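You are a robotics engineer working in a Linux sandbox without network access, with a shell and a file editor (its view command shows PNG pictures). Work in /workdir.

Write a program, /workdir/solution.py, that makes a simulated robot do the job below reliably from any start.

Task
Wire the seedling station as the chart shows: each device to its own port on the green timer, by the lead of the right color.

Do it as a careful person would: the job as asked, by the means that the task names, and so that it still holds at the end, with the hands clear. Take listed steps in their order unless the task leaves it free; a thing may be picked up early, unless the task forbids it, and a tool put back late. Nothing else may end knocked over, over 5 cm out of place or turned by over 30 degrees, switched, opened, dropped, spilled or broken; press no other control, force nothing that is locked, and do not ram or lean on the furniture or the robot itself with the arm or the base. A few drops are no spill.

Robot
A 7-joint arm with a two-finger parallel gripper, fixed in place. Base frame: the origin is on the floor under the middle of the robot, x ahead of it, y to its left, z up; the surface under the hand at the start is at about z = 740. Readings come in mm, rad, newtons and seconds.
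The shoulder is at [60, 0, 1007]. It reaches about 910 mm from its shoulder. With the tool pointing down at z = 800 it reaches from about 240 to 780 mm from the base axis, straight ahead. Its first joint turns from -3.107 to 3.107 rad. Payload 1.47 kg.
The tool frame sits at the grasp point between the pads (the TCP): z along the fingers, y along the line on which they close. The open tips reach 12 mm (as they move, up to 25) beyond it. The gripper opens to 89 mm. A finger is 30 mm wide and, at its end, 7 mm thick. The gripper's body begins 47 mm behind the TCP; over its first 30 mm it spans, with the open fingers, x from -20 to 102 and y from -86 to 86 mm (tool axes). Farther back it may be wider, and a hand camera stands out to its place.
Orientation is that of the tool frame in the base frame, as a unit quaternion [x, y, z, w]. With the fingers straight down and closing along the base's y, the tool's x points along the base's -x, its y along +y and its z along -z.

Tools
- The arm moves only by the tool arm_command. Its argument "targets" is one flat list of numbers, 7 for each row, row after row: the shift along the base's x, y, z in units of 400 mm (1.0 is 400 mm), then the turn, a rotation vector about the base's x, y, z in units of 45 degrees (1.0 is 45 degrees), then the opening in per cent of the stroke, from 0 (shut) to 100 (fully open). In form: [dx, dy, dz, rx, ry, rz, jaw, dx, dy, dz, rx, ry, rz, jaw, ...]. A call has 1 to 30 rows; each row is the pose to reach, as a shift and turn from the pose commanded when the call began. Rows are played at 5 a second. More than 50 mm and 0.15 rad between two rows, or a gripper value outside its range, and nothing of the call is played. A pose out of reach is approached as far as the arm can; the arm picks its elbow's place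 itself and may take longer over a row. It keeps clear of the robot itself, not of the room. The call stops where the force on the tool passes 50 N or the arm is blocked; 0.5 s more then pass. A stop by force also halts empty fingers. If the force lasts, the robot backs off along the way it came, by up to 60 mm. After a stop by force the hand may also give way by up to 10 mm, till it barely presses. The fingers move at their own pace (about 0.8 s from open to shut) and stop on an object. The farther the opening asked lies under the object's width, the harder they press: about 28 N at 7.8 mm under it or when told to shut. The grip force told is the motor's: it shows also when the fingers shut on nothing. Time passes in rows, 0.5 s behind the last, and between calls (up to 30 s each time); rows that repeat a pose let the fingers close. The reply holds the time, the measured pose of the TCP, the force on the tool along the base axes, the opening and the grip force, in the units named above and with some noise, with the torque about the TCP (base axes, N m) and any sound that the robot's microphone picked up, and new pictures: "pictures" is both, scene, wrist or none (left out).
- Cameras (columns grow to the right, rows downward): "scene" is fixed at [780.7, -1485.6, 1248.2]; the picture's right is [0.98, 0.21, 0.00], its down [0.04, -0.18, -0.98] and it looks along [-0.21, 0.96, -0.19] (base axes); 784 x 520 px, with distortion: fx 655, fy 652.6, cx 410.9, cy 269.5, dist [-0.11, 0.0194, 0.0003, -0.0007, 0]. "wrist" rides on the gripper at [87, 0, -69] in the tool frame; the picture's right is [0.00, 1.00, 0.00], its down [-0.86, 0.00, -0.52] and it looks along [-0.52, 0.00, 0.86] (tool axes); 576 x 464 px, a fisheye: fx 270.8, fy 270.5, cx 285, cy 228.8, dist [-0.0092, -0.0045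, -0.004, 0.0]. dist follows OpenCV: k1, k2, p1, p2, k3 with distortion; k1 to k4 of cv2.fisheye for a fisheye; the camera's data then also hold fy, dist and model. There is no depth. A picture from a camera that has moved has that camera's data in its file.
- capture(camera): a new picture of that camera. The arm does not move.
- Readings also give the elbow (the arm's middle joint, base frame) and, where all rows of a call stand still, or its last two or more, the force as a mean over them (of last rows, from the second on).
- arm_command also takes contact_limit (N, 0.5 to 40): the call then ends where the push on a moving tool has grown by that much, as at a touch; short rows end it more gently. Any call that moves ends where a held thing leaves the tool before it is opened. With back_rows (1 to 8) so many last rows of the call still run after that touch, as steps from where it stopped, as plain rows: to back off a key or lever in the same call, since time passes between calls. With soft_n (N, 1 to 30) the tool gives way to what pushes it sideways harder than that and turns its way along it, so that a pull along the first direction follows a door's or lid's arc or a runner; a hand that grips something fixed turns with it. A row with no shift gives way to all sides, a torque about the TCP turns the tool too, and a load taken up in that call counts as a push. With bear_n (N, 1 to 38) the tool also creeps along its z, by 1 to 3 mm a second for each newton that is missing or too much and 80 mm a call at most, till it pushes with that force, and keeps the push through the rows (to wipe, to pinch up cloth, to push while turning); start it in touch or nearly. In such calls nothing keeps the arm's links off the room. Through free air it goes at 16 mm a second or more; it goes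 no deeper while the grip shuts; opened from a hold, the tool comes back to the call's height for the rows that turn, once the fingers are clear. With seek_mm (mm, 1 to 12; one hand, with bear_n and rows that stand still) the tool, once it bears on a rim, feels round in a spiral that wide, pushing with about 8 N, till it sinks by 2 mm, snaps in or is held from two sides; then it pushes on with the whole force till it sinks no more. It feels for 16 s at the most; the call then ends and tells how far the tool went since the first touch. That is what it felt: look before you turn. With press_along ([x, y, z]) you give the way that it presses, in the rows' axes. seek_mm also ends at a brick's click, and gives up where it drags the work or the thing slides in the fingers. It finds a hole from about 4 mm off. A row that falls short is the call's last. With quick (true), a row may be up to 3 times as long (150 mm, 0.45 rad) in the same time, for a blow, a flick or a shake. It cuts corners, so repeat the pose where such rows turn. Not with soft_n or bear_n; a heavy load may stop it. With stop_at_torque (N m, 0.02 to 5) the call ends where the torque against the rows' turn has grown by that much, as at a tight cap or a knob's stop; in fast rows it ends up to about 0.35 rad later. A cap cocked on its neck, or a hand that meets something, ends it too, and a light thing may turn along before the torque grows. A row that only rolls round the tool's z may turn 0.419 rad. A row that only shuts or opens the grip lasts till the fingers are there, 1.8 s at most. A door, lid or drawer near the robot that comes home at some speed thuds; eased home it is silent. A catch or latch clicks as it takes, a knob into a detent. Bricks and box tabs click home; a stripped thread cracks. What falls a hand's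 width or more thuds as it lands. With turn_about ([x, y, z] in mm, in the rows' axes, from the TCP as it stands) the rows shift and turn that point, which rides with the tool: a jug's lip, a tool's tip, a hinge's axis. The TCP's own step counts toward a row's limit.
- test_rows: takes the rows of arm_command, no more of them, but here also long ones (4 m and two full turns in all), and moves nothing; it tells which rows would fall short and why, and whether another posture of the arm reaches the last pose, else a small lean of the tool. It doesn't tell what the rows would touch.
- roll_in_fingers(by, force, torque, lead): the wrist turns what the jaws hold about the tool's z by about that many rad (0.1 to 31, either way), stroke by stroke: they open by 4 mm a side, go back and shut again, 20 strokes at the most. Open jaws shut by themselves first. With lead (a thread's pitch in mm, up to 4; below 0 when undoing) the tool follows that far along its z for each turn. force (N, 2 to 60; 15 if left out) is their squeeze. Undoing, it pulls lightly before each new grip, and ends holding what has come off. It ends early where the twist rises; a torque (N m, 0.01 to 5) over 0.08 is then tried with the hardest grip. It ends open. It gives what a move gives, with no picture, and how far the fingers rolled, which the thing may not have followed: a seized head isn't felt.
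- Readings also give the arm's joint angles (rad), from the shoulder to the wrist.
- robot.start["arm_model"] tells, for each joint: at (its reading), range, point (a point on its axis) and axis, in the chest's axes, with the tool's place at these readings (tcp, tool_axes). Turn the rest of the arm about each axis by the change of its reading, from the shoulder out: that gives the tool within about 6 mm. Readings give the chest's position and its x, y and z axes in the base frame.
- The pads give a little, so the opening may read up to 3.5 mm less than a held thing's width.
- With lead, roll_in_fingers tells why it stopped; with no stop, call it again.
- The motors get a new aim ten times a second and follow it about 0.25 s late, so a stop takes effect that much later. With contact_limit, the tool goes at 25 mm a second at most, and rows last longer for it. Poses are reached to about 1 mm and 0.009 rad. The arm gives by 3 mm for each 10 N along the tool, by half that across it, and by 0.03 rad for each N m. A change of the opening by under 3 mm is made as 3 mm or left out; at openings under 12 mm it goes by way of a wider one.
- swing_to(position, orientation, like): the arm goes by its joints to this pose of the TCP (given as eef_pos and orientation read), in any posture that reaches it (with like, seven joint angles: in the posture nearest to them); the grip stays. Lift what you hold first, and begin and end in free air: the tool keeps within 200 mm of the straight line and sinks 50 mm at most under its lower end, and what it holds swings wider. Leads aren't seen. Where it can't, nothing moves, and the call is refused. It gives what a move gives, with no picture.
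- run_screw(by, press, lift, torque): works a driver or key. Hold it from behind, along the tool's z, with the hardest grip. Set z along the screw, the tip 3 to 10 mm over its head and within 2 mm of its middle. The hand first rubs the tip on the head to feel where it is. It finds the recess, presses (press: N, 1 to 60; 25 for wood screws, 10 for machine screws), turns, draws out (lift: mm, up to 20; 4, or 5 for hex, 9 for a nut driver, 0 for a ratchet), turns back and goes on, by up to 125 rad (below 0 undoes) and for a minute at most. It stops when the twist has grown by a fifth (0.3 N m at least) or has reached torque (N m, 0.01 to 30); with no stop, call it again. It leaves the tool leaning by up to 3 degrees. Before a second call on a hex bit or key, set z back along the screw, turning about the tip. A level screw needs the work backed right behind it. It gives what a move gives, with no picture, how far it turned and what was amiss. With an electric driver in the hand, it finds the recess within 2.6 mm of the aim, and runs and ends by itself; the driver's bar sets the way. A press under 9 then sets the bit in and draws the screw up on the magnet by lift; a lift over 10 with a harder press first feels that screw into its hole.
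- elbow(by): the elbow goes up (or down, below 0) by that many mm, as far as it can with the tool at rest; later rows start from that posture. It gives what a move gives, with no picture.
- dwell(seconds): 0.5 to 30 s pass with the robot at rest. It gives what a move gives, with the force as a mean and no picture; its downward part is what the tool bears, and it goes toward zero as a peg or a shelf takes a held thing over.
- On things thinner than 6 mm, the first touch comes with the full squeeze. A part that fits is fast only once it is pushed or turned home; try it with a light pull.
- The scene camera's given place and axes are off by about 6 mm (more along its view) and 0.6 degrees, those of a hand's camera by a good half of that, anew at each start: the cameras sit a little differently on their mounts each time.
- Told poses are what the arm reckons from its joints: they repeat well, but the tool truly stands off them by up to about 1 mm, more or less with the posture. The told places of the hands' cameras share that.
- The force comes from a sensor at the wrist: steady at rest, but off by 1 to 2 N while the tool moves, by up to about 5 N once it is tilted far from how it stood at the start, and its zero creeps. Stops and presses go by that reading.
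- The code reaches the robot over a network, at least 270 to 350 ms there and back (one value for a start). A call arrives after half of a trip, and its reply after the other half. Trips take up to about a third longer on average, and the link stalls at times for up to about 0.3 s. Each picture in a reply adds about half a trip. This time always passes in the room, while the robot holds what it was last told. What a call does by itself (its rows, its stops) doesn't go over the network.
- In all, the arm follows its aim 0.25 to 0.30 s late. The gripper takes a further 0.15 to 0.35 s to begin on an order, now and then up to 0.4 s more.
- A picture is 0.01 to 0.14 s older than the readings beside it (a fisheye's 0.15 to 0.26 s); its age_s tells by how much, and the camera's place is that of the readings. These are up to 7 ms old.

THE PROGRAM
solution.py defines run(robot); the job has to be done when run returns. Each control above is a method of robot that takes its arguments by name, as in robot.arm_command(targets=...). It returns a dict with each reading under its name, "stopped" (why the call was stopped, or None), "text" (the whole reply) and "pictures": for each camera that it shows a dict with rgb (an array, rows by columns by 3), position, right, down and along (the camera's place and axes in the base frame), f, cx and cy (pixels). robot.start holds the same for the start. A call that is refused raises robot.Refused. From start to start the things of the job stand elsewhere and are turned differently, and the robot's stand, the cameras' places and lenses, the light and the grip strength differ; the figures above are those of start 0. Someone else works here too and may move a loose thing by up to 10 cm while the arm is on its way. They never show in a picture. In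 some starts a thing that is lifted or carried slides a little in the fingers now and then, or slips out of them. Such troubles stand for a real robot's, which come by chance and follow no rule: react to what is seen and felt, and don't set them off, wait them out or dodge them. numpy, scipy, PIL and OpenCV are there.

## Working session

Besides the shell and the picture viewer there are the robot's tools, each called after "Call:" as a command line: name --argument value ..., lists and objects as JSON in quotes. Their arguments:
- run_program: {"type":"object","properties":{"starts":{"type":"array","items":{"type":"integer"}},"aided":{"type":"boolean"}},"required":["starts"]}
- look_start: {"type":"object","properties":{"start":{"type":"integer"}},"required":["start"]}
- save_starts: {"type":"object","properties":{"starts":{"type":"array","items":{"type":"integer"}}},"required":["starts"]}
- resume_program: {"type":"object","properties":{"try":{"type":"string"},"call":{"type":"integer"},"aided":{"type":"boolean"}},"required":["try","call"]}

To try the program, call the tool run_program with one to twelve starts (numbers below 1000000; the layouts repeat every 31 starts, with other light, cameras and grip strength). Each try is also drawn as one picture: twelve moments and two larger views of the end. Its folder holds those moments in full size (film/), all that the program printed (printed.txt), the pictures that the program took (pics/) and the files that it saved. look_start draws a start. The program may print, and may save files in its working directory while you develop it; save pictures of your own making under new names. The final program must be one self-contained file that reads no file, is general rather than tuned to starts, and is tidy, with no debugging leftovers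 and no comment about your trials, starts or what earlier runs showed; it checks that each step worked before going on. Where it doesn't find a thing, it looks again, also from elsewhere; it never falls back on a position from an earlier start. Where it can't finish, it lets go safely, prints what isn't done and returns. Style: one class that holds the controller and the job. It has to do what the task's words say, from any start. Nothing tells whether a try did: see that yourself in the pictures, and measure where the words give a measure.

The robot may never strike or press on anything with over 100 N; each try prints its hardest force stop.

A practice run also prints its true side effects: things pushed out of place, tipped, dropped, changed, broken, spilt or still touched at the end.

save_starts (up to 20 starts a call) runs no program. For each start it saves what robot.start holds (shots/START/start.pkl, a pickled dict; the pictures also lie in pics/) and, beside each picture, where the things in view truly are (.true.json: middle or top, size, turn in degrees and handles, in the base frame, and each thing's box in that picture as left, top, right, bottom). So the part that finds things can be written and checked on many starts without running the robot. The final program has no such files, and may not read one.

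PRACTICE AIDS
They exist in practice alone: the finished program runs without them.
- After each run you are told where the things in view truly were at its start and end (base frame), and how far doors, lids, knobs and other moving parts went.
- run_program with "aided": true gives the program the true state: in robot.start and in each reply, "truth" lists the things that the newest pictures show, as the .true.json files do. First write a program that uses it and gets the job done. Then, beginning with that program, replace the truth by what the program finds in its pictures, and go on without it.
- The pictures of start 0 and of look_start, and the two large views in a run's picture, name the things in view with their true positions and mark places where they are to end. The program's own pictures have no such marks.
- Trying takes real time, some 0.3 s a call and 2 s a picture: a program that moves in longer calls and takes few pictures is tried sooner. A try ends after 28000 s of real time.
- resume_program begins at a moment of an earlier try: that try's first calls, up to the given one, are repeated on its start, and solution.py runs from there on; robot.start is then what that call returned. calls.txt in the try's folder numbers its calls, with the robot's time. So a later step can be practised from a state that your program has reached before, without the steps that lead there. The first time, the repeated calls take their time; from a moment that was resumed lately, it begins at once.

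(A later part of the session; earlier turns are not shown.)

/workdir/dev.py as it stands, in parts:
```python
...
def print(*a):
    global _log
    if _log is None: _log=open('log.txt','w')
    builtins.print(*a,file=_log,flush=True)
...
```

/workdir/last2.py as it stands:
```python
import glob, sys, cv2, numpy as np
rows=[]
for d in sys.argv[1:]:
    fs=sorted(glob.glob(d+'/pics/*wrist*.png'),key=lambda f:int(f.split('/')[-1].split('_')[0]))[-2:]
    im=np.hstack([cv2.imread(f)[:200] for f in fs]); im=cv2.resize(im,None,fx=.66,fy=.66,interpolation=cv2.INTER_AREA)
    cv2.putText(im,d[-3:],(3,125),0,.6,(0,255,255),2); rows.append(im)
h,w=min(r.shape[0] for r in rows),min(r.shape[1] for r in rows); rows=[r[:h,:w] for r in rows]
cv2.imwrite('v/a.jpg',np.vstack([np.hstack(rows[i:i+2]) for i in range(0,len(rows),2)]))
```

Call:
run_program --starts '[932,937,939,944,946,947,949,951,954,958,977,1070]' --aided false

```text
start 932: the program ran to its end; ended at 1048 s after 375 calls; force stops 0; side effects: none; picture: runs/066_start932/film.png
truly, at the start (base frame, mm): red lead middle [459.0, -385.0, 744.0]; red plug middle [579.0, -300.0, 748.0], turned -109.0 degrees; red plug middle [564.0, -346.0, 748.0], turned -109.0 degrees; yellow lead middle [439.0, 241.0, 743.0]; blue lead middle [431.0, -487.0, 743.0]; blue plug middle [546.0, -485.0, 748.0], turned -101.0 degrees; blue plug middle [536.0, -532.0, 748.0], turned -101.0 degrees; white lead middle [478.0, 329.0, 742.0]; white plug middle [626.0, 317.0, 748.0], turned -94.0 degrees; white plug middle [623.0, 269.0, 748.0], turned -94.0 degrees
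truly, at the end (base frame, mm): red lead middle [367.0, -15.0, 771.0]; red plug middle [423.0, 167.0, 779.0], turned -90.0 degrees; red plug middle [423.0, -147.0, 779.0], turned -91.0 degrees; yellow lead middle [347.0, 5.0, 761.0]; yellow plug middle [424.0, 87.0, 780.0], turned -89.0 degrees; yellow plug middle [422.0, -43.0, 780.0], turned -92.0 degrees; blue lead middle [328.0, -159.0, 760.0]; blue plug middle [423.0, -227.0, 779.0], turned -91.0 degrees; blue plug middle [422.0, -96.0, 779.0], turned -90.0 degrees; white lead middle [332.0, -146.0, 765.0]; white plug middle [424.0, 8.0, 780.0], turned -90.0 degrees; white plug middle [423.0, -307.0, 779.0], turned -90.0 degrees

start 937: the program ran to its end; ended at 1553 s after 547 calls; force stops 0; side effects: none; picture: runs/066_start937/film.png
truly, at the start (base frame, mm): red lead middle [688.0, 21.0, 743.0]; red plug middle [702.0, 177.0, 748.0], turned -18.0 degrees; red plug middle [754.0, 158.0, 749.0], turned -16.0 degrees; yellow lead middle [222.0, 574.0, 743.0]; yellow plug middle [291.0, 658.0, 748.0], turned -41.0 degrees; yellow plug middle [327.0, 627.0, 748.0], turned -41.0 degrees; blue lead middle [700.0, 77.0, 744.0]; blue plug middle [802.0, 132.0, 748.0], turned -73.0 degrees; blue plug middle [813.0, 84.0, 748.0], turned -73.0 degrees; white lead middle [77.0, 647.0, 742.0]; white plug middle [169.0, 770.0, 748.0], turned -46.0 degrees; white plug middle [203.0, 735.0, 748.0], turned -46.0 degrees
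truly, at the end (base frame, mm): red lead middle [293.0, 298.0, 757.0]; red plug middle [252.0, 487.0, 780.0], turned -48.0 degrees; red plug middle [474.0, 266.0, 779.0], turned 134.0 degrees; yellow lead middle [312.0, 317.0, 763.0]; yellow plug middle [309.0, 431.0, 780.0], turned -43.0 degrees; yellow plug middle [401.0, 339.0, 780.0], turned -46.0 degrees; blue lead middle [420.0, 189.0, 757.0]; blue plug middle [529.0, 210.0, 779.0], turned -47.0 degrees; blue plug middle [438.0, 301.0, 780.0], turned -44.0 degrees; white lead middle [390.0, 203.0, 757.0]; white plug middle [587.0, 153.0, 780.0], turned -45.0 degrees; white plug middle [364.0, 375.0, 780.0], turned -45.0 degrees

start 939: the program ran to its end; ended at 1000 s after 384 calls; force stops 0; side effects: none; picture: runs/066_start939/film.png
truly, at the start (base frame, mm): red lead middle [603.0, 78.0, 799.0]; red plug middle [680.0, 169.0, 750.0], turned -51.0 degrees; red plug middle [712.0, 133.0, 748.0], turned -51.0 degrees; yellow lead middle [174.0, 598.0, 743.0]; yellow plug middle [270.0, 661.0, 748.0], turned -69.0 degrees; yellow plug middle [287.0, 617.0, 748.0], turned -69.0 degrees; blue lead middle [640.0, 42.0, 743.0]; blue plug middle [741.0, 96.0, 748.0], turned -74.0 degrees; blue plug middle [754.0, 50.0, 748.0], turned -74.0 degrees; white lead middle [45.0, 586.0, 742.0]; white plug middle [126.0, 717.0, 748.0], turned -41.0 degrees; white plug middle [162.0, 686.0, 748.0], turned -41.0 degrees
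truly, at the end (base frame, mm): red lead middle [267.0, 351.0, 784.0]; red plug middle [217.0, 452.0, 780.0], turned -45.0 degrees; red plug middle [439.0, 231.0, 780.0], turned -45.0 degrees; yellow lead middle [252.0, 284.0, 758.0]; yellow plug middle [365.0, 304.0, 779.0], turned -46.0 degrees; yellow plug middle [273.0, 396.0, 779.0], turned -44.0 degrees; blue lead middle [382.0, 157.0, 759.0]; blue plug middle [495.0, 175.0, 779.0], turned -46.0 degrees; blue plug middle [403.0, 267.0, 780.0], turned -45.0 degrees; white lead middle [367.0, 157.0, 760.0]; white plug middle [552.0, 118.0, 780.0], turned -45.0 degrees; white plug middle [329.0, 341.0, 780.0], turned -45.0 degrees

start 944: the program ran to its end; ended at 999 s after 385 calls; force stops 0; side effects: none; picture: runs/066_start944/film.png
truly, at the start (base frame, mm): red lead middle [654.0, 35.0, 742.0]; red plug middle [765.0, 148.0, 748.0], turned -71.0 degrees; red plug middle [781.0, 103.0, 748.0], turned -71.0 degrees; yellow lead middle [220.0, 536.0, 743.0]; yellow plug middle [282.0, 632.0, 748.0], turned -45.0 degrees; yellow plug middle [316.0, 598.0, 748.0], turned -45.0 degrees; blue lead middle [746.0, -99.0, 743.0]; blue plug middle [797.0, 3.0, 748.0], turned -39.0 degrees; blue plug middle [834.0, -27.0, 748.0], turned -39.0 degrees; white lead middle [102.0, 491.0, 742.0]; white plug middle [175.0, 627.0, 748.0], turned -37.0 degrees; white plug middle [213.0, 598.0, 748.0], turned -37.0 degrees
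truly, at the end (base frame, mm): red lead middle [347.0, 276.0, 762.0]; red plug middle [287.0, 453.0, 780.0], turned -45.0 degrees; red plug middle [510.0, 231.0, 780.0], turned -45.0 degrees; yellow lead middle [325.0, 287.0, 760.0]; yellow plug middle [437.0, 304.0, 780.0], turned -45.0 degrees; yellow plug middle [344.0, 397.0, 780.0], turned -45.0 degrees; blue lead middle [455.0, 155.0, 759.0]; blue plug middle [566.0, 175.0, 780.0], turned -45.0 degrees; blue plug middle [473.0, 267.0, 780.0], turned -45.0 degrees; white lead middle [423.0, 167.0, 759.0]; white plug middle [623.0, 118.0, 780.0], turned -45.0 degrees; white plug middle [400.0, 341.0, 780.0], turned -45.0 degrees

start 946: the program ran to its end; ended at 2186 s after 845 calls; force stops 0; side effects: none; picture: runs/066_start946/film.png
truly, at the start (base frame, mm): red lead middle [611.0, 234.0, 820.0]; red plug middle [687.0, 269.0, 748.0], turned -72.0 degrees; red plug middle [702.0, 224.0, 748.0], turned -72.0 degrees; yellow lead middle [164.0, 568.0, 743.0]; yellow plug middle [207.0, 671.0, 748.0], turned -28.0 degrees; yellow plug middle [249.0, 648.0, 748.0], turned -28.0 degrees; blue lead middle [726.0, 178.0, 743.0]; blue plug middle [834.0, 214.0, 748.0], turned -84.0 degrees; blue plug middle [839.0, 166.0, 748.0], turned -84.0 degrees; white lead middle [60.0, 697.0, 742.0]; white plug middle [174.0, 800.0, 748.0], turned -57.0 degrees; white plug middle [200.0, 760.0, 748.0], turned -57.0 degrees
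truly, at the end (base frame, mm): red lead middle [320.0, 414.0, 784.0]; red plug middle [438.0, 301.0, 780.0], turned 144.0 degrees; red plug middle [216.0, 523.0, 780.0], turned -117.0 degrees; yellow lead middle [300.0, 396.0, 757.0]; yellow plug middle [273.0, 467.0, 780.0], turned -44.0 degrees; yellow plug middle [366.0, 374.0, 780.0], turned -44.0 degrees; blue lead middle [386.0, 224.0, 760.0]; blue plug middle [495.0, 245.0, 780.0], turned -46.0 degrees; blue plug middle [403.0, 338.0, 780.0], turned -44.0 degrees; white lead middle [365.0, 227.0, 759.0]; white plug middle [551.0, 189.0, 780.0], turned -47.0 degrees; white plug middle [328.0, 410.0, 782.0], turned -45.0 degrees

start 947: the program ran to its end; ended at 1006 s after 377 calls; force stops 1, the hardest at 50 N; side effects: none; picture: runs/066_start947/film.png
truly, at the start (base frame, mm): red lead middle [423.0, -445.0, 742.0]; red plug middle [574.0, -402.0, 748.0], turned -93.0 degrees; red plug middle [571.0, -450.0, 748.0], turned -93.0 degrees; yellow lead middle [475.0, 181.0, 744.0]; yellow plug middle [576.0, 223.0, 748.0], turned -71.0 degrees; yellow plug middle [592.0, 178.0, 748.0], turned -71.0 degrees; blue lead middle [323.0, -530.0, 743.0]; blue plug middle [432.0, -568.0, 748.0], turned -121.0 degrees; blue plug middle [407.0, -609.0, 748.0], turned -121.0 degrees; white lead middle [343.0, 277.0, 742.0]; white plug middle [472.0, 360.0, 748.0], turned -67.0 degrees; white plug middle [491.0, 316.0, 748.0], turned -67.0 degrees
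truly, at the end (base frame, mm): red lead middle [317.0, -36.0, 754.0]; red plug middle [423.0, -197.0, 780.0], turned -92.0 degrees; red plug middle [423.0, 117.0, 779.0], turned 79.0 degrees; yellow lead middle [338.0, -34.0, 768.0]; yellow plug middle [423.0, 37.0, 780.0], turned -89.0 degrees; yellow plug middle [423.0, -94.0, 780.0], turned -90.0 degrees; blue lead middle [328.0, -211.0, 759.0]; blue plug middle [423.0, -277.0, 780.0], turned -91.0 degrees; blue plug middle [422.0, -146.0, 779.0], turned -90.0 degrees; white lead middle [321.0, -199.0, 762.0]; white plug middle [424.0, -357.0, 779.0], turned -90.0 degrees; white plug middle [424.0, -42.0, 780.0], turned -90.0 degrees

start 949: the program ran to its end; ended at 1149 s after 419 calls; force stops 0; side effects: none; picture: runs/066_start949/film.png
truly, at the start (base frame, mm): red lead middle [769.0, 168.0, 744.0]; red plug middle [817.0, 313.0, 748.0], turned -58.0 degrees; red plug middle [842.0, 272.0, 748.0], turned -58.0 degrees; yellow lead middle [192.0, 554.0, 744.0]; yellow plug middle [296.0, 598.0, 748.0], turned -79.0 degrees; yellow plug middle [307.0, 556.0, 748.0], turned -83.0 degrees; blue lead middle [763.0, 40.0, 743.0]; blue plug middle [857.0, 105.0, 748.0], turned -68.0 degrees; blue plug middle [875.0, 61.0, 748.0], turned -68.0 degrees; white lead middle [177.0, 627.0, 742.0]; white plug middle [294.0, 727.0, 748.0], turned -58.0 degrees; white plug middle [318.0, 686.0, 748.0], turned -61.0 degrees
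truly, at the end (base frame, mm): red lead middle [423.0, 347.0, 764.0]; red plug middle [358.0, 524.0, 780.0], turned -45.0 degrees; red plug middle [581.0, 301.0, 780.0], turned -45.0 degrees; yellow lead middle [395.0, 355.0, 758.0]; yellow plug middle [507.0, 374.0, 780.0], turned -45.0 degrees; yellow plug middle [415.0, 467.0, 780.0], turned -45.0 degrees; blue lead middle [524.0, 226.0, 759.0]; blue plug middle [636.0, 245.0, 780.0], turned -46.0 degrees; blue plug middle [544.0, 338.0, 780.0], turned -45.0 degrees; white lead middle [496.0, 235.0, 759.0]; white plug middle [693.0, 189.0, 780.0], turned -45.0 degrees; white plug middle [471.0, 412.0, 780.0], turned -45.0 degrees

start 951: the program ran to its end; ended at 847 s after 311 calls; force stops 0; side effects: none; picture: runs/066_start951/film.png
truly, at the start (base frame, mm): red lead middle [612.0, 118.0, 742.0]; red plug middle [711.0, 237.0, 748.0], turned -49.0 degrees; red plug middle [742.0, 200.0, 748.0], turned -49.0 degrees; yellow lead middle [116.0, 563.0, 743.0]; yellow plug middle [160.0, 669.0, 748.0], turned -35.0 degrees; yellow plug middle [200.0, 641.0, 748.0], turned -35.0 degrees; blue lead middle [813.0, 138.0, 743.0]; blue plug middle [826.0, 251.0, 748.0], turned -19.0 degrees; blue plug middle [872.0, 236.0, 748.0], turned -19.0 degrees; white lead middle [90.0, 651.0, 742.0]; white plug middle [145.0, 786.0, 748.0], turned -18.0 degrees; white plug middle [191.0, 771.0, 748.0], turned -18.0 degrees
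truly, at the end (base frame, mm): red lead middle [284.0, 355.0, 763.0]; red plug middle [217.0, 523.0, 780.0], turned -44.0 degrees; red plug middle [440.0, 301.0, 780.0], turned -45.0 degrees; yellow lead middle [277.0, 351.0, 763.0]; yellow plug middle [274.0, 466.0, 780.0], turned -42.0 degrees; yellow plug middle [366.0, 374.0, 780.0], turned -45.0 degrees; blue lead middle [382.0, 225.0, 760.0]; blue plug middle [495.0, 245.0, 780.0], turned -45.0 degrees; blue plug middle [402.0, 337.0, 779.0], turned -45.0 degrees; white lead middle [352.0, 236.0, 758.0]; white plug middle [552.0, 188.0, 779.0], turned -45.0 degrees; white plug middle [329.0, 411.0, 780.0], turned -44.0 degrees

start 954: the program ran to its end; ended at 934 s after 339 calls; force stops 0; side effects: none; picture: runs/066_start954/film.png
truly, at the start (base frame, mm): red lead middle [457.0, -238.0, 742.0]; red plug middle [611.0, -241.0, 748.0], turned -100.0 degrees; red plug middle [603.0, -288.0, 748.0], turned -100.0 degrees; yellow lead middle [496.0, 395.0, 742.0]; yellow plug middle [600.0, 420.0, 748.0], turned -75.0 degrees; yellow plug middle [612.0, 374.0, 748.0], turned -75.0 degrees; blue lead middle [563.0, -357.0, 743.0]; blue plug middle [678.0, -351.0, 748.0], turned -100.0 degrees; blue plug middle [670.0, -399.0, 748.0], turned -100.0 degrees; white lead middle [470.0, 586.0, 742.0]; white plug middle [611.0, 525.0, 748.0], turned -122.0 degrees; white plug middle [586.0, 485.0, 748.0], turned -122.0 degrees
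truly, at the end (base frame, mm): red lead middle [401.0, 149.0, 764.0]; red plug middle [474.0, 317.0, 780.0], turned -90.0 degrees; red plug middle [474.0, 2.0, 780.0], turned -90.0 degrees; yellow lead middle [397.0, 160.0, 763.0]; yellow plug middle [474.0, 237.0, 780.0], turned -90.0 degrees; yellow plug middle [474.0, 106.0, 780.0], turned -90.0 degrees; blue lead middle [379.0, -10.0, 761.0]; blue plug middle [473.0, -77.0, 780.0], turned -91.0 degrees; blue plug middle [473.0, 54.0, 780.0], turned -90.0 degrees; white lead middle [368.0, 21.0, 759.0]; white plug middle [473.0, -157.0, 780.0], turned -90.0 degrees; white plug middle [474.0, 158.0, 780.0], turned -90.0 degrees

start 958: the program ran to its end; ended at 933 s after 360 calls; force stops 0; side effects: none; picture: runs/066_start958/film.png
truly, at the start (base frame, mm): red lead middle [491.0, -243.0, 742.0]; red plug middle [644.0, -209.0, 748.0], turned -96.0 degrees; red plug middle [640.0, -256.0, 748.0], turned -96.0 degrees; yellow lead middle [415.0, 475.0, 743.0]; yellow plug middle [527.0, 453.0, 748.0], turned -113.0 degrees; yellow plug middle [508.0, 409.0, 748.0], turned -113.0 degrees; blue lead middle [564.0, -389.0, 743.0]; blue plug middle [651.0, -315.0, 748.0], turned -62.0 degrees; blue plug middle [674.0, -357.0, 748.0], turned -62.0 degrees; white lead middle [523.0, 472.0, 747.0]; white plug middle [664.0, 536.0, 748.0], turned -78.0 degrees; white plug middle [674.0, 489.0, 748.0], turned -78.0 degrees; wiring chart middle [829.0, -88.0, 873.0], turned -98.0 degrees
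truly, at the end (base frame, mm): red lead middle [368.0, 159.0, 757.0]; red plug middle [474.0, 2.0, 780.0], turned -90.0 degrees; red plug middle [474.0, 317.0, 780.0], turned -90.0 degrees; yellow lead middle [383.0, 173.0, 759.0]; yellow plug middle [473.0, 106.0, 780.0], turned -90.0 degrees; yellow plug middle [473.0, 237.0, 779.0], turned -89.0 degrees; blue lead middle [379.0, -11.0, 759.0]; blue plug middle [474.0, -77.0, 780.0], turned -90.0 degrees; blue plug middle [473.0, 54.0, 779.0], turned -90.0 degrees; white lead middle [372.0, 0.0, 761.0]; white plug middle [474.0, -157.0, 780.0], turned -90.0 degrees; white plug middle [474.0, 158.0, 780.0], turned -90.0 degrees

start 977: the program ran to its end; ended at 1299 s after 430 calls; force stops 0; side effects: none; picture: runs/066_start977/film.png
truly, at the start (base frame, mm): red lead middle [611.0, 234.0, 820.0]; red plug middle [687.0, 269.0, 748.0], turned -72.0 degrees; red plug middle [702.0, 223.0, 748.0], turned -72.0 degrees; yellow lead middle [165.0, 568.0, 743.0]; yellow plug middle [207.0, 671.0, 748.0], turned -28.0 degrees; yellow plug middle [250.0, 648.0, 748.0], turned -28.0 degrees; blue lead middle [726.0, 178.0, 743.0]; blue plug middle [834.0, 214.0, 748.0], turned -84.0 degrees; blue plug middle [839.0, 166.0, 748.0], turned -84.0 degrees; white lead middle [60.0, 697.0, 742.0]; white plug middle [174.0, 800.0, 748.0], turned -57.0 degrees; white plug middle [200.0, 760.0, 748.0], turned -57.0 degrees; wiring chart middle [710.0, 564.0, 873.0], turned -44.0 degrees
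truly, at the end (base frame, mm): red lead middle [243.0, 334.0, 765.0]; red plug middle [217.0, 524.0, 780.0], turned 106.0 degrees; red plug middle [439.0, 300.0, 779.0], turned -46.0 degrees; yellow lead middle [282.0, 411.0, 769.0]; yellow plug middle [274.0, 467.0, 780.0], turned -45.0 degrees; yellow plug middle [366.0, 375.0, 780.0], turned -45.0 degrees; blue lead middle [382.0, 224.0, 759.0]; blue plug middle [494.0, 244.0, 780.0], turned -46.0 degrees; blue plug middle [402.0, 337.0, 780.0], turned -45.0 degrees; white lead middle [367.0, 228.0, 759.0]; white plug middle [552.0, 189.0, 780.0], turned -45.0 degrees; white plug middle [329.0, 411.0, 780.0], turned -45.0 degrees

start 1070: the program ran to its end; ended at 1210 s after 413 calls; force stops 0; side effects: none; picture: runs/066_start1070/film.png
truly, at the start (base frame, mm): red lead middle [611.0, 234.0, 820.0]; red plug middle [687.0, 269.0, 748.0], turned -72.0 degrees; red plug middle [702.0, 224.0, 748.0], turned -72.0 degrees; yellow lead middle [164.0, 568.0, 743.0]; yellow plug middle [207.0, 671.0, 748.0], turned -28.0 degrees; yellow plug middle [249.0, 648.0, 748.0], turned -28.0 degrees; blue lead middle [726.0, 178.0, 743.0]; blue plug middle [834.0, 214.0, 748.0], turned -84.0 degrees; blue plug middle [839.0, 166.0, 748.0], turned -84.0 degrees; white lead middle [60.0, 697.0, 742.0]; white plug middle [200.0, 760.0, 748.0], turned -57.0 degrees
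truly, at the end (base frame, mm): red lead middle [249.0, 333.0, 767.0]; red plug middle [217.0, 524.0, 780.0], turned 106.0 degrees; red plug middle [439.0, 301.0, 779.0], turned -45.0 degrees; yellow lead middle [301.0, 396.0, 757.0]; yellow plug middle [273.0, 467.0, 780.0], turned -45.0 degrees; yellow plug middle [365.0, 374.0, 780.0], turned -45.0 degrees; blue lead middle [381.0, 225.0, 759.0]; blue plug middle [494.0, 245.0, 780.0], turned -46.0 degrees; blue plug middle [403.0, 338.0, 780.0], turned -45.0 degrees; white lead middle [367.0, 228.0, 759.0]; white plug middle [552.0, 189.0, 780.0], turned -45.0 degrees; white plug middle [329.0, 411.0, 780.0], turned -45.0 degrees
```

```bash
cd /workdir && cmp solution.py solution_v16.py && echo same; ls -d runs/066*; for d in runs/066*; do echo "== $d"; cat $d/printed.txt | tail -n 8; done; python last2.py runs/066*
```

```text
same
runs/066_start1070
runs/066_start932
runs/066_start937
runs/066_start939
runs/066_start944
runs/066_start946
runs/066_start947
runs/066_start949
runs/066_start951
runs/066_start954
runs/066_start958
runs/066_start977
== runs/066_start1070
== runs/066_start932
== runs/066_start937
== runs/066_start939
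== runs/066_start944
== runs/066_start946
== runs/066_start947
== runs/066_start949
== runs/066_start951
== runs/066_start954
== runs/066_start958
== runs/066_start977
```

View /workdir/v/a.jpg

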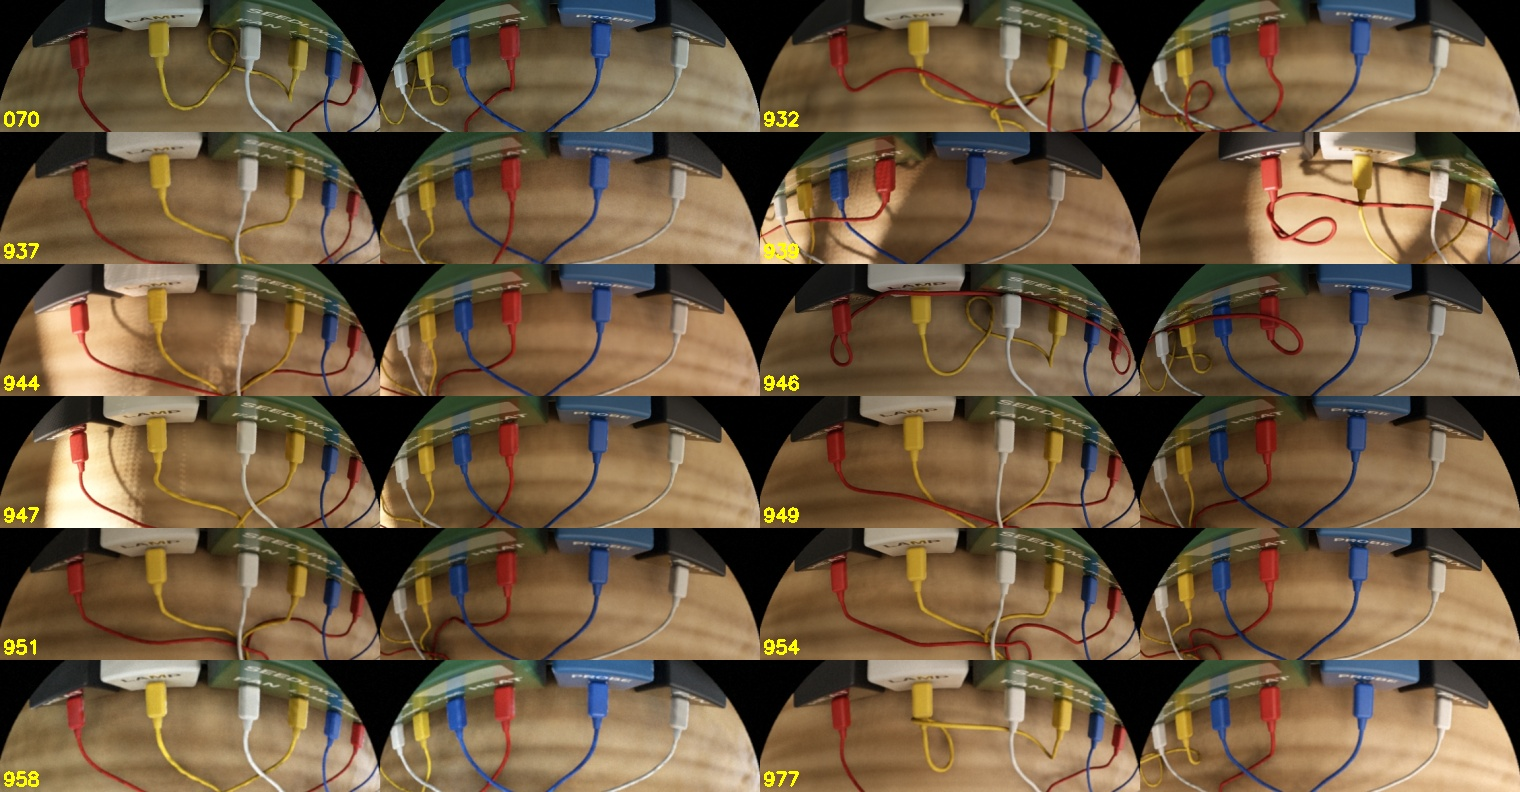

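View /workdir/runs/066_start946/film.png

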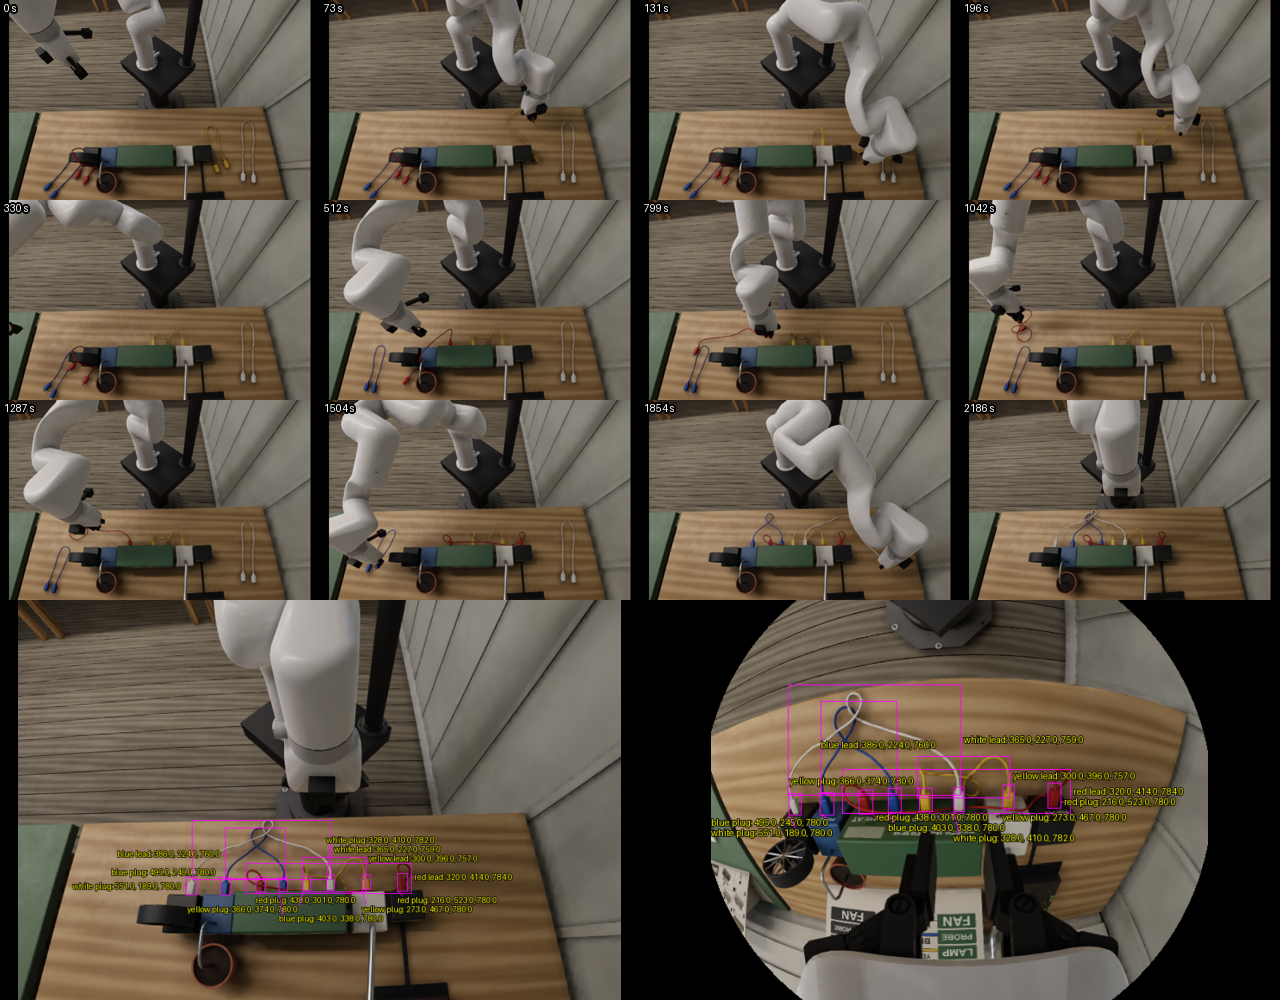

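View /workdir/runs/066_start947/film.png

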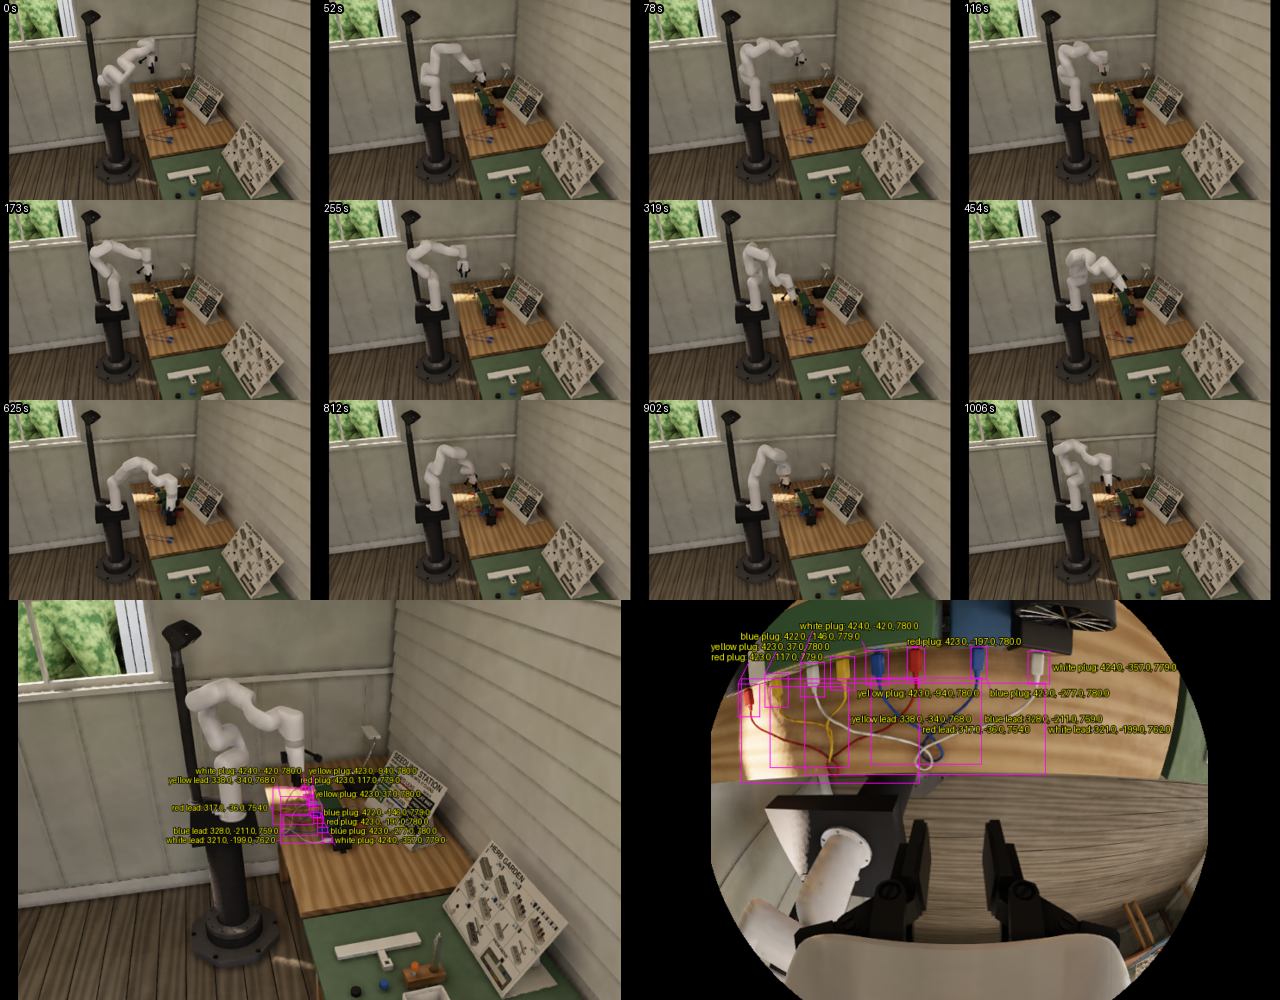

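```bash
cd /workdir && cat last2.py; ls runs/066_start946; wc -l solution.py; tail -n 40 runs/066_start946/calls.txt
```

```text
import glob, sys, cv2, numpy as np
rows=[]
for d in sys.argv[1:]:
    fs=sorted(glob.glob(d+'/pics/*wrist*.png'),key=lambda f:int(f.split('/')[-1].split('_')[0]))[-2:]
    im=np.hstack([cv2.imread(f)[:200] for f in fs]); im=cv2.resize(im,None,fx=.66,fy=.66,interpolation=cv2.INTER_AREA)
    cv2.putText(im,d[-3:],(3,125),0,.6,(0,255,255),2); rows.append(im)
h,w=min(r.shape[0] for r in rows),min(r.shape[1] for r in rows); rows=[r[:h,:w] for r in rows]
cv2.imwrite('v/a.jpg',np.vstack([np.hstack(rows[i:i+2]) for i in range(0,len(rows),2)]))
calls.txt
film
film.png
pics
printed.txt
solution.py
1434 solution.py
806 2097.1 s arm_command
807 2098.6 s arm_command
808 2100.2 s arm_command
809 2101.7 s arm_command
810 2103.2 s arm_command
811 2104.7 s arm_command
812 2106.1 s arm_command
813 2107.7 s arm_command
814 2109.5 s arm_command
815 2111.2 s arm_command
816 2120.1 s arm_command
817 2121.4 s elbow
818 2127.1 s arm_command
819 2128.9 s arm_command
820 2131.8 s arm_command
821 2133.2 s elbow
822 2139.3 s arm_command
823 2140.8 s arm_command
824 2143.3 s arm_command
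825 2145.2 s arm_command
826 2148.5 s arm_command
827 2150.2 s arm_command
828 2152.5 s arm_command
829 2153.9 s arm_command
830 2155.4 s arm_command
831 2156.9 s arm_command
832 2158.6 s arm_command
833 2160.1 s arm_command
834 2161.6 s arm_command
835 2163.1 s arm_command
836 2164.7 s arm_command
837 2166.2 s arm_command
838 2167.6 s arm_command
839 2169.2 s arm_command
840 2170.7 s arm_command
841 2172.2 s arm_command
842 2174.3 s arm_command
843 2176.0 s arm_command
844 2184.9 s arm_command
845 2186.3 s arm_command
```

```bash
cd /workdir && python - <<'E'
import glob,cv2,numpy as np
fs=sorted(glob.glob('runs/066_start946/pics/*wrist*.png'),key=lambda f:int(f.split('/')[-1].split('_')[0]))
print(fs[-12:])
ims=[]
for f in fs[-8:]:
    im=cv2.imread(f); im=im[:300]
    cv2.putText(im,f.split('/')[-1][:4],(3,290),0,.6,(0,255,255),2); ims.append(im)
sheet=np.vstack([np.hstack(ims[i:i+2]) for i in range(0,8,2)])
cv2.imwrite('v/b.jpg',sheet,[1,92])
a=cv2.imread(fs[-2])[20:150,300:560]; a=cv2.resize(a,None,fx=5,fy=5,interpolation=cv2.INTER_CUBIC)
a=np.clip((a/255.)**.7*255,0,255).astype('uint8')
cv2.imwrite('v/c.jpg',a,[1,92])
E
python - <<'E'
import numpy as np
P={'red mat':(216,523,780),'yel lamp':(273,467,780),'white T':(328,410,782),'yel T':(366,374,780),'blue T':(403,338,780),'red T':(438,301,780),'blue probe':(495,245,780),'white fan':(551,189,780)}
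A=np.array([v[:2] for k,v in P.items() if k!='white T'],float)
c=A.mean(0);u=np.linalg.svd(A-c)[2]
for k,v in P.items(): print(k,np.round((np.array(v[:2])-c)@u.T,1),v[2])
E
grep -n "def " /workdir/solution.py | sed -n 1,140p
```

```text
['runs/066_start946/pics/756_wrist.png', 'runs/066_start946/pics/757_wrist.png', 'runs/066_start946/pics/793_wrist.png', 'runs/066_start946/pics/794_wrist.png', 'runs/066_start946/pics/795_wrist.png', 'runs/066_start946/pics/796_wrist.png', 'runs/066_start946/pics/797_wrist.png', 'runs/066_start946/pics/856_wrist.png', 'runs/066_start946/pics/857_wrist.png', 'runs/066_start946/pics/858_wrist.png', 'runs/066_start946/pics/883_wrist.png', 'runs/066_start946/pics/884_wrist.png']
red mat [-247.9    0.4] 780
yel lamp [-168.    -0.2] 780
white T [-88.8   1.2] 782
yel T [-36.5  -0.1] 780
blue T [15.2 -0.8] 780
red T [66.1  0.7] 780
blue probe [146.   0.] 780
white fan [2.252e+02 1.000e-01] 780
71:    def __init__(self, robot):
90:    def heading(yaw):
94:    def direction(way):
98:    def wrap(angle):
102:    def tool_turn(pose):
106:    def shifted(pose, du=0.0, dv=0.0, dh=0.0):
109:    def backed(self, pose, distance):
113:    def station_frame(self, station=None):
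117:    def to_base(self, pose):
123:    def to_pose(self, place, turn):
130:    def aim(self):
133:    def measured(self):
137:    def follow_arm(self):
145:    def wrench(self):
150:    def shoulder(self):
154:    def bearing(self, point):
158:    def wrist(self, pose):
165:    def stop_yaw(self, pose):
175:    def wound(self, pose, slack=9.0):
185:    def within_stops(self, pose, margin):
189:    def in_reach(self, pose, slack=0.0):
192:    def pulled_in(self, pose):
204:    def hand_solids(self, jaw):
217:    def hand_points(self, jaw):
226:    def solids(self):
232:    def distance_to(boxes, points):
239:    def clearance(self, pose, jaw):
244:    def room_along(self, poses, jaw):
258:    def move(self, *poses, jaw=None, step=45.0, rest=0, picture=False, **options):
276:    def play(self, path, pressing=False, **options):
289:    def in_lane(self, pose, lane=None):
295:    def routes(self, start, goal, heights, lane):
308:    def route(self, goal, heights, lane=None):
321:    def travel(self, goal, jaw=None, **options):
337:    def raise_elbow(self):
343:    def straighten_arm(self):
361:    def view(self, shot=None, station=None, mount=None):
371:    def look(self, pose=None, **options):
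380:    def lens(shot, angle):
383:    def project(self, view, points):
390:    def rays(self, view, pixels):
400:    def sample(self, view, image, points):
406:    def grid(us, vs, hs):
410:    def above(value, level, width):
416:    def guess_station(self, shot):
436:        def scores(guesses):
463:    def find_sockets(self, view, names, span):
490:    def socket_place(self, name):
493:    def fit_station(self, sightings):
500:        def misses(x):
505:        def residuals(x):
514:    def lock_on(self, shot):
527:    def measure_station(self, side):
538:    def find_station(self):
563:    def behind(eye, points, boxes):
570:    def in_sight(self, view, points):
583:    def colour_masks(self, view, points, seen):
601:    def map_table(self, view):
613:    def plug_gap(self, view, name, colour):
625:    def outline(self, eye, plug, points):
638:    def on_map(self, layer, points):
643:    def tail(self, table, colour, plug):
652:    def fit_plug(self, table, colour, cell):
659:        def match(plug):
665:        def merit(plug):
680:    def find_plugs(self, table, colour):
689:    def distinct(plugs):
696:    def find_cord(self, table, colour):
708:    def survey(self, pose, colour, jaw):
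723:    def lead_length(self, colour):
727:    def loose_ends(self, colour):
730:    def tails(self, colour):
734:    def crossers(self, colour):
736:        def reaches_into(guest, host):
745:    def along_cord(self, colour, starts, ends):
752:    def hidden_plug(self, colour):
766:    def tip_height(self, pose, jaw):
771:    def grip_pose(self, point, turn, jaw, lift):
781:    def direct_pose(self, place, jaw=28.0, lift=1.2):
790:    def footprint(self, point, yaw, jaw):
796:    def clutter(self, table, plug, point, yaw, jaw):
804:    def new_grip(self, kind, plug, pose, jaw, cost, leash=0.0):
815:    def direct_grips(self, table, plug):
829:    def plug_grips(self, table, plug, thorough):
847:    def cord_holds(self, table, bit, thorough):
863:    def cord_grips(self, table, plugs, thorough):
874:    def slack_grips(self, table, colour, edge):
887:    def rakes(self, plug, others):
908:    def choose_grip(self, table, colour, thorough):
936:    def has_exit(self, grip):
943:    def trail(self, start, goals, place, leash):
955:    def plan_drag(self, grip, others):
991:        def is_cornered(*cell):
1011:    def holds(self, kind):
1016:    def lookouts(self, colour):
1026:    def find_grip(self, colour):
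1043:    def is_ready(self, grip):
1049:    def lower(self, pose):
1055:    def take(self, grip):
1069:    def rake(self, grip):
1078:    def let_go(self, jaw=30.0):
1093:    def haul(self, way, limit, tugs=0):
1114:    def hoist(self, colour, other=None):
1130:    def set_down(self):
1137:    def lay_aside(self, colour, tilt):
1147:    def grip_anew(self):
1156:    def push_home(self, home, limit):
1183:    def home_pose(self, name, tilt, drop=0.0):
1196:    def carry(self, front, colour):
1204:    def insert(self, name, colour, tilt, drop):
1239:    def plug_in(self, colour, tilt, drop):
1260:    def seat_in_hand(self):
1265:    def grip_seated(self, name, gap):
1281:    def feel_for(self, name):
1287:    def unplug(self, name, gap):
1299:    def reseat(self, name, colour, gap):
1305:    def free_loose_end(self, colour):
1314:    def plug_ends(self, colour):
1338:    def wire(self, colour):
1353:    def draw_in_slack(self):
1377:    def measure_gaps(self):
1390:    def inspect(self):
1405:    def wire_all(self):
1415:    def work(self):
1433:def run(robot):
```

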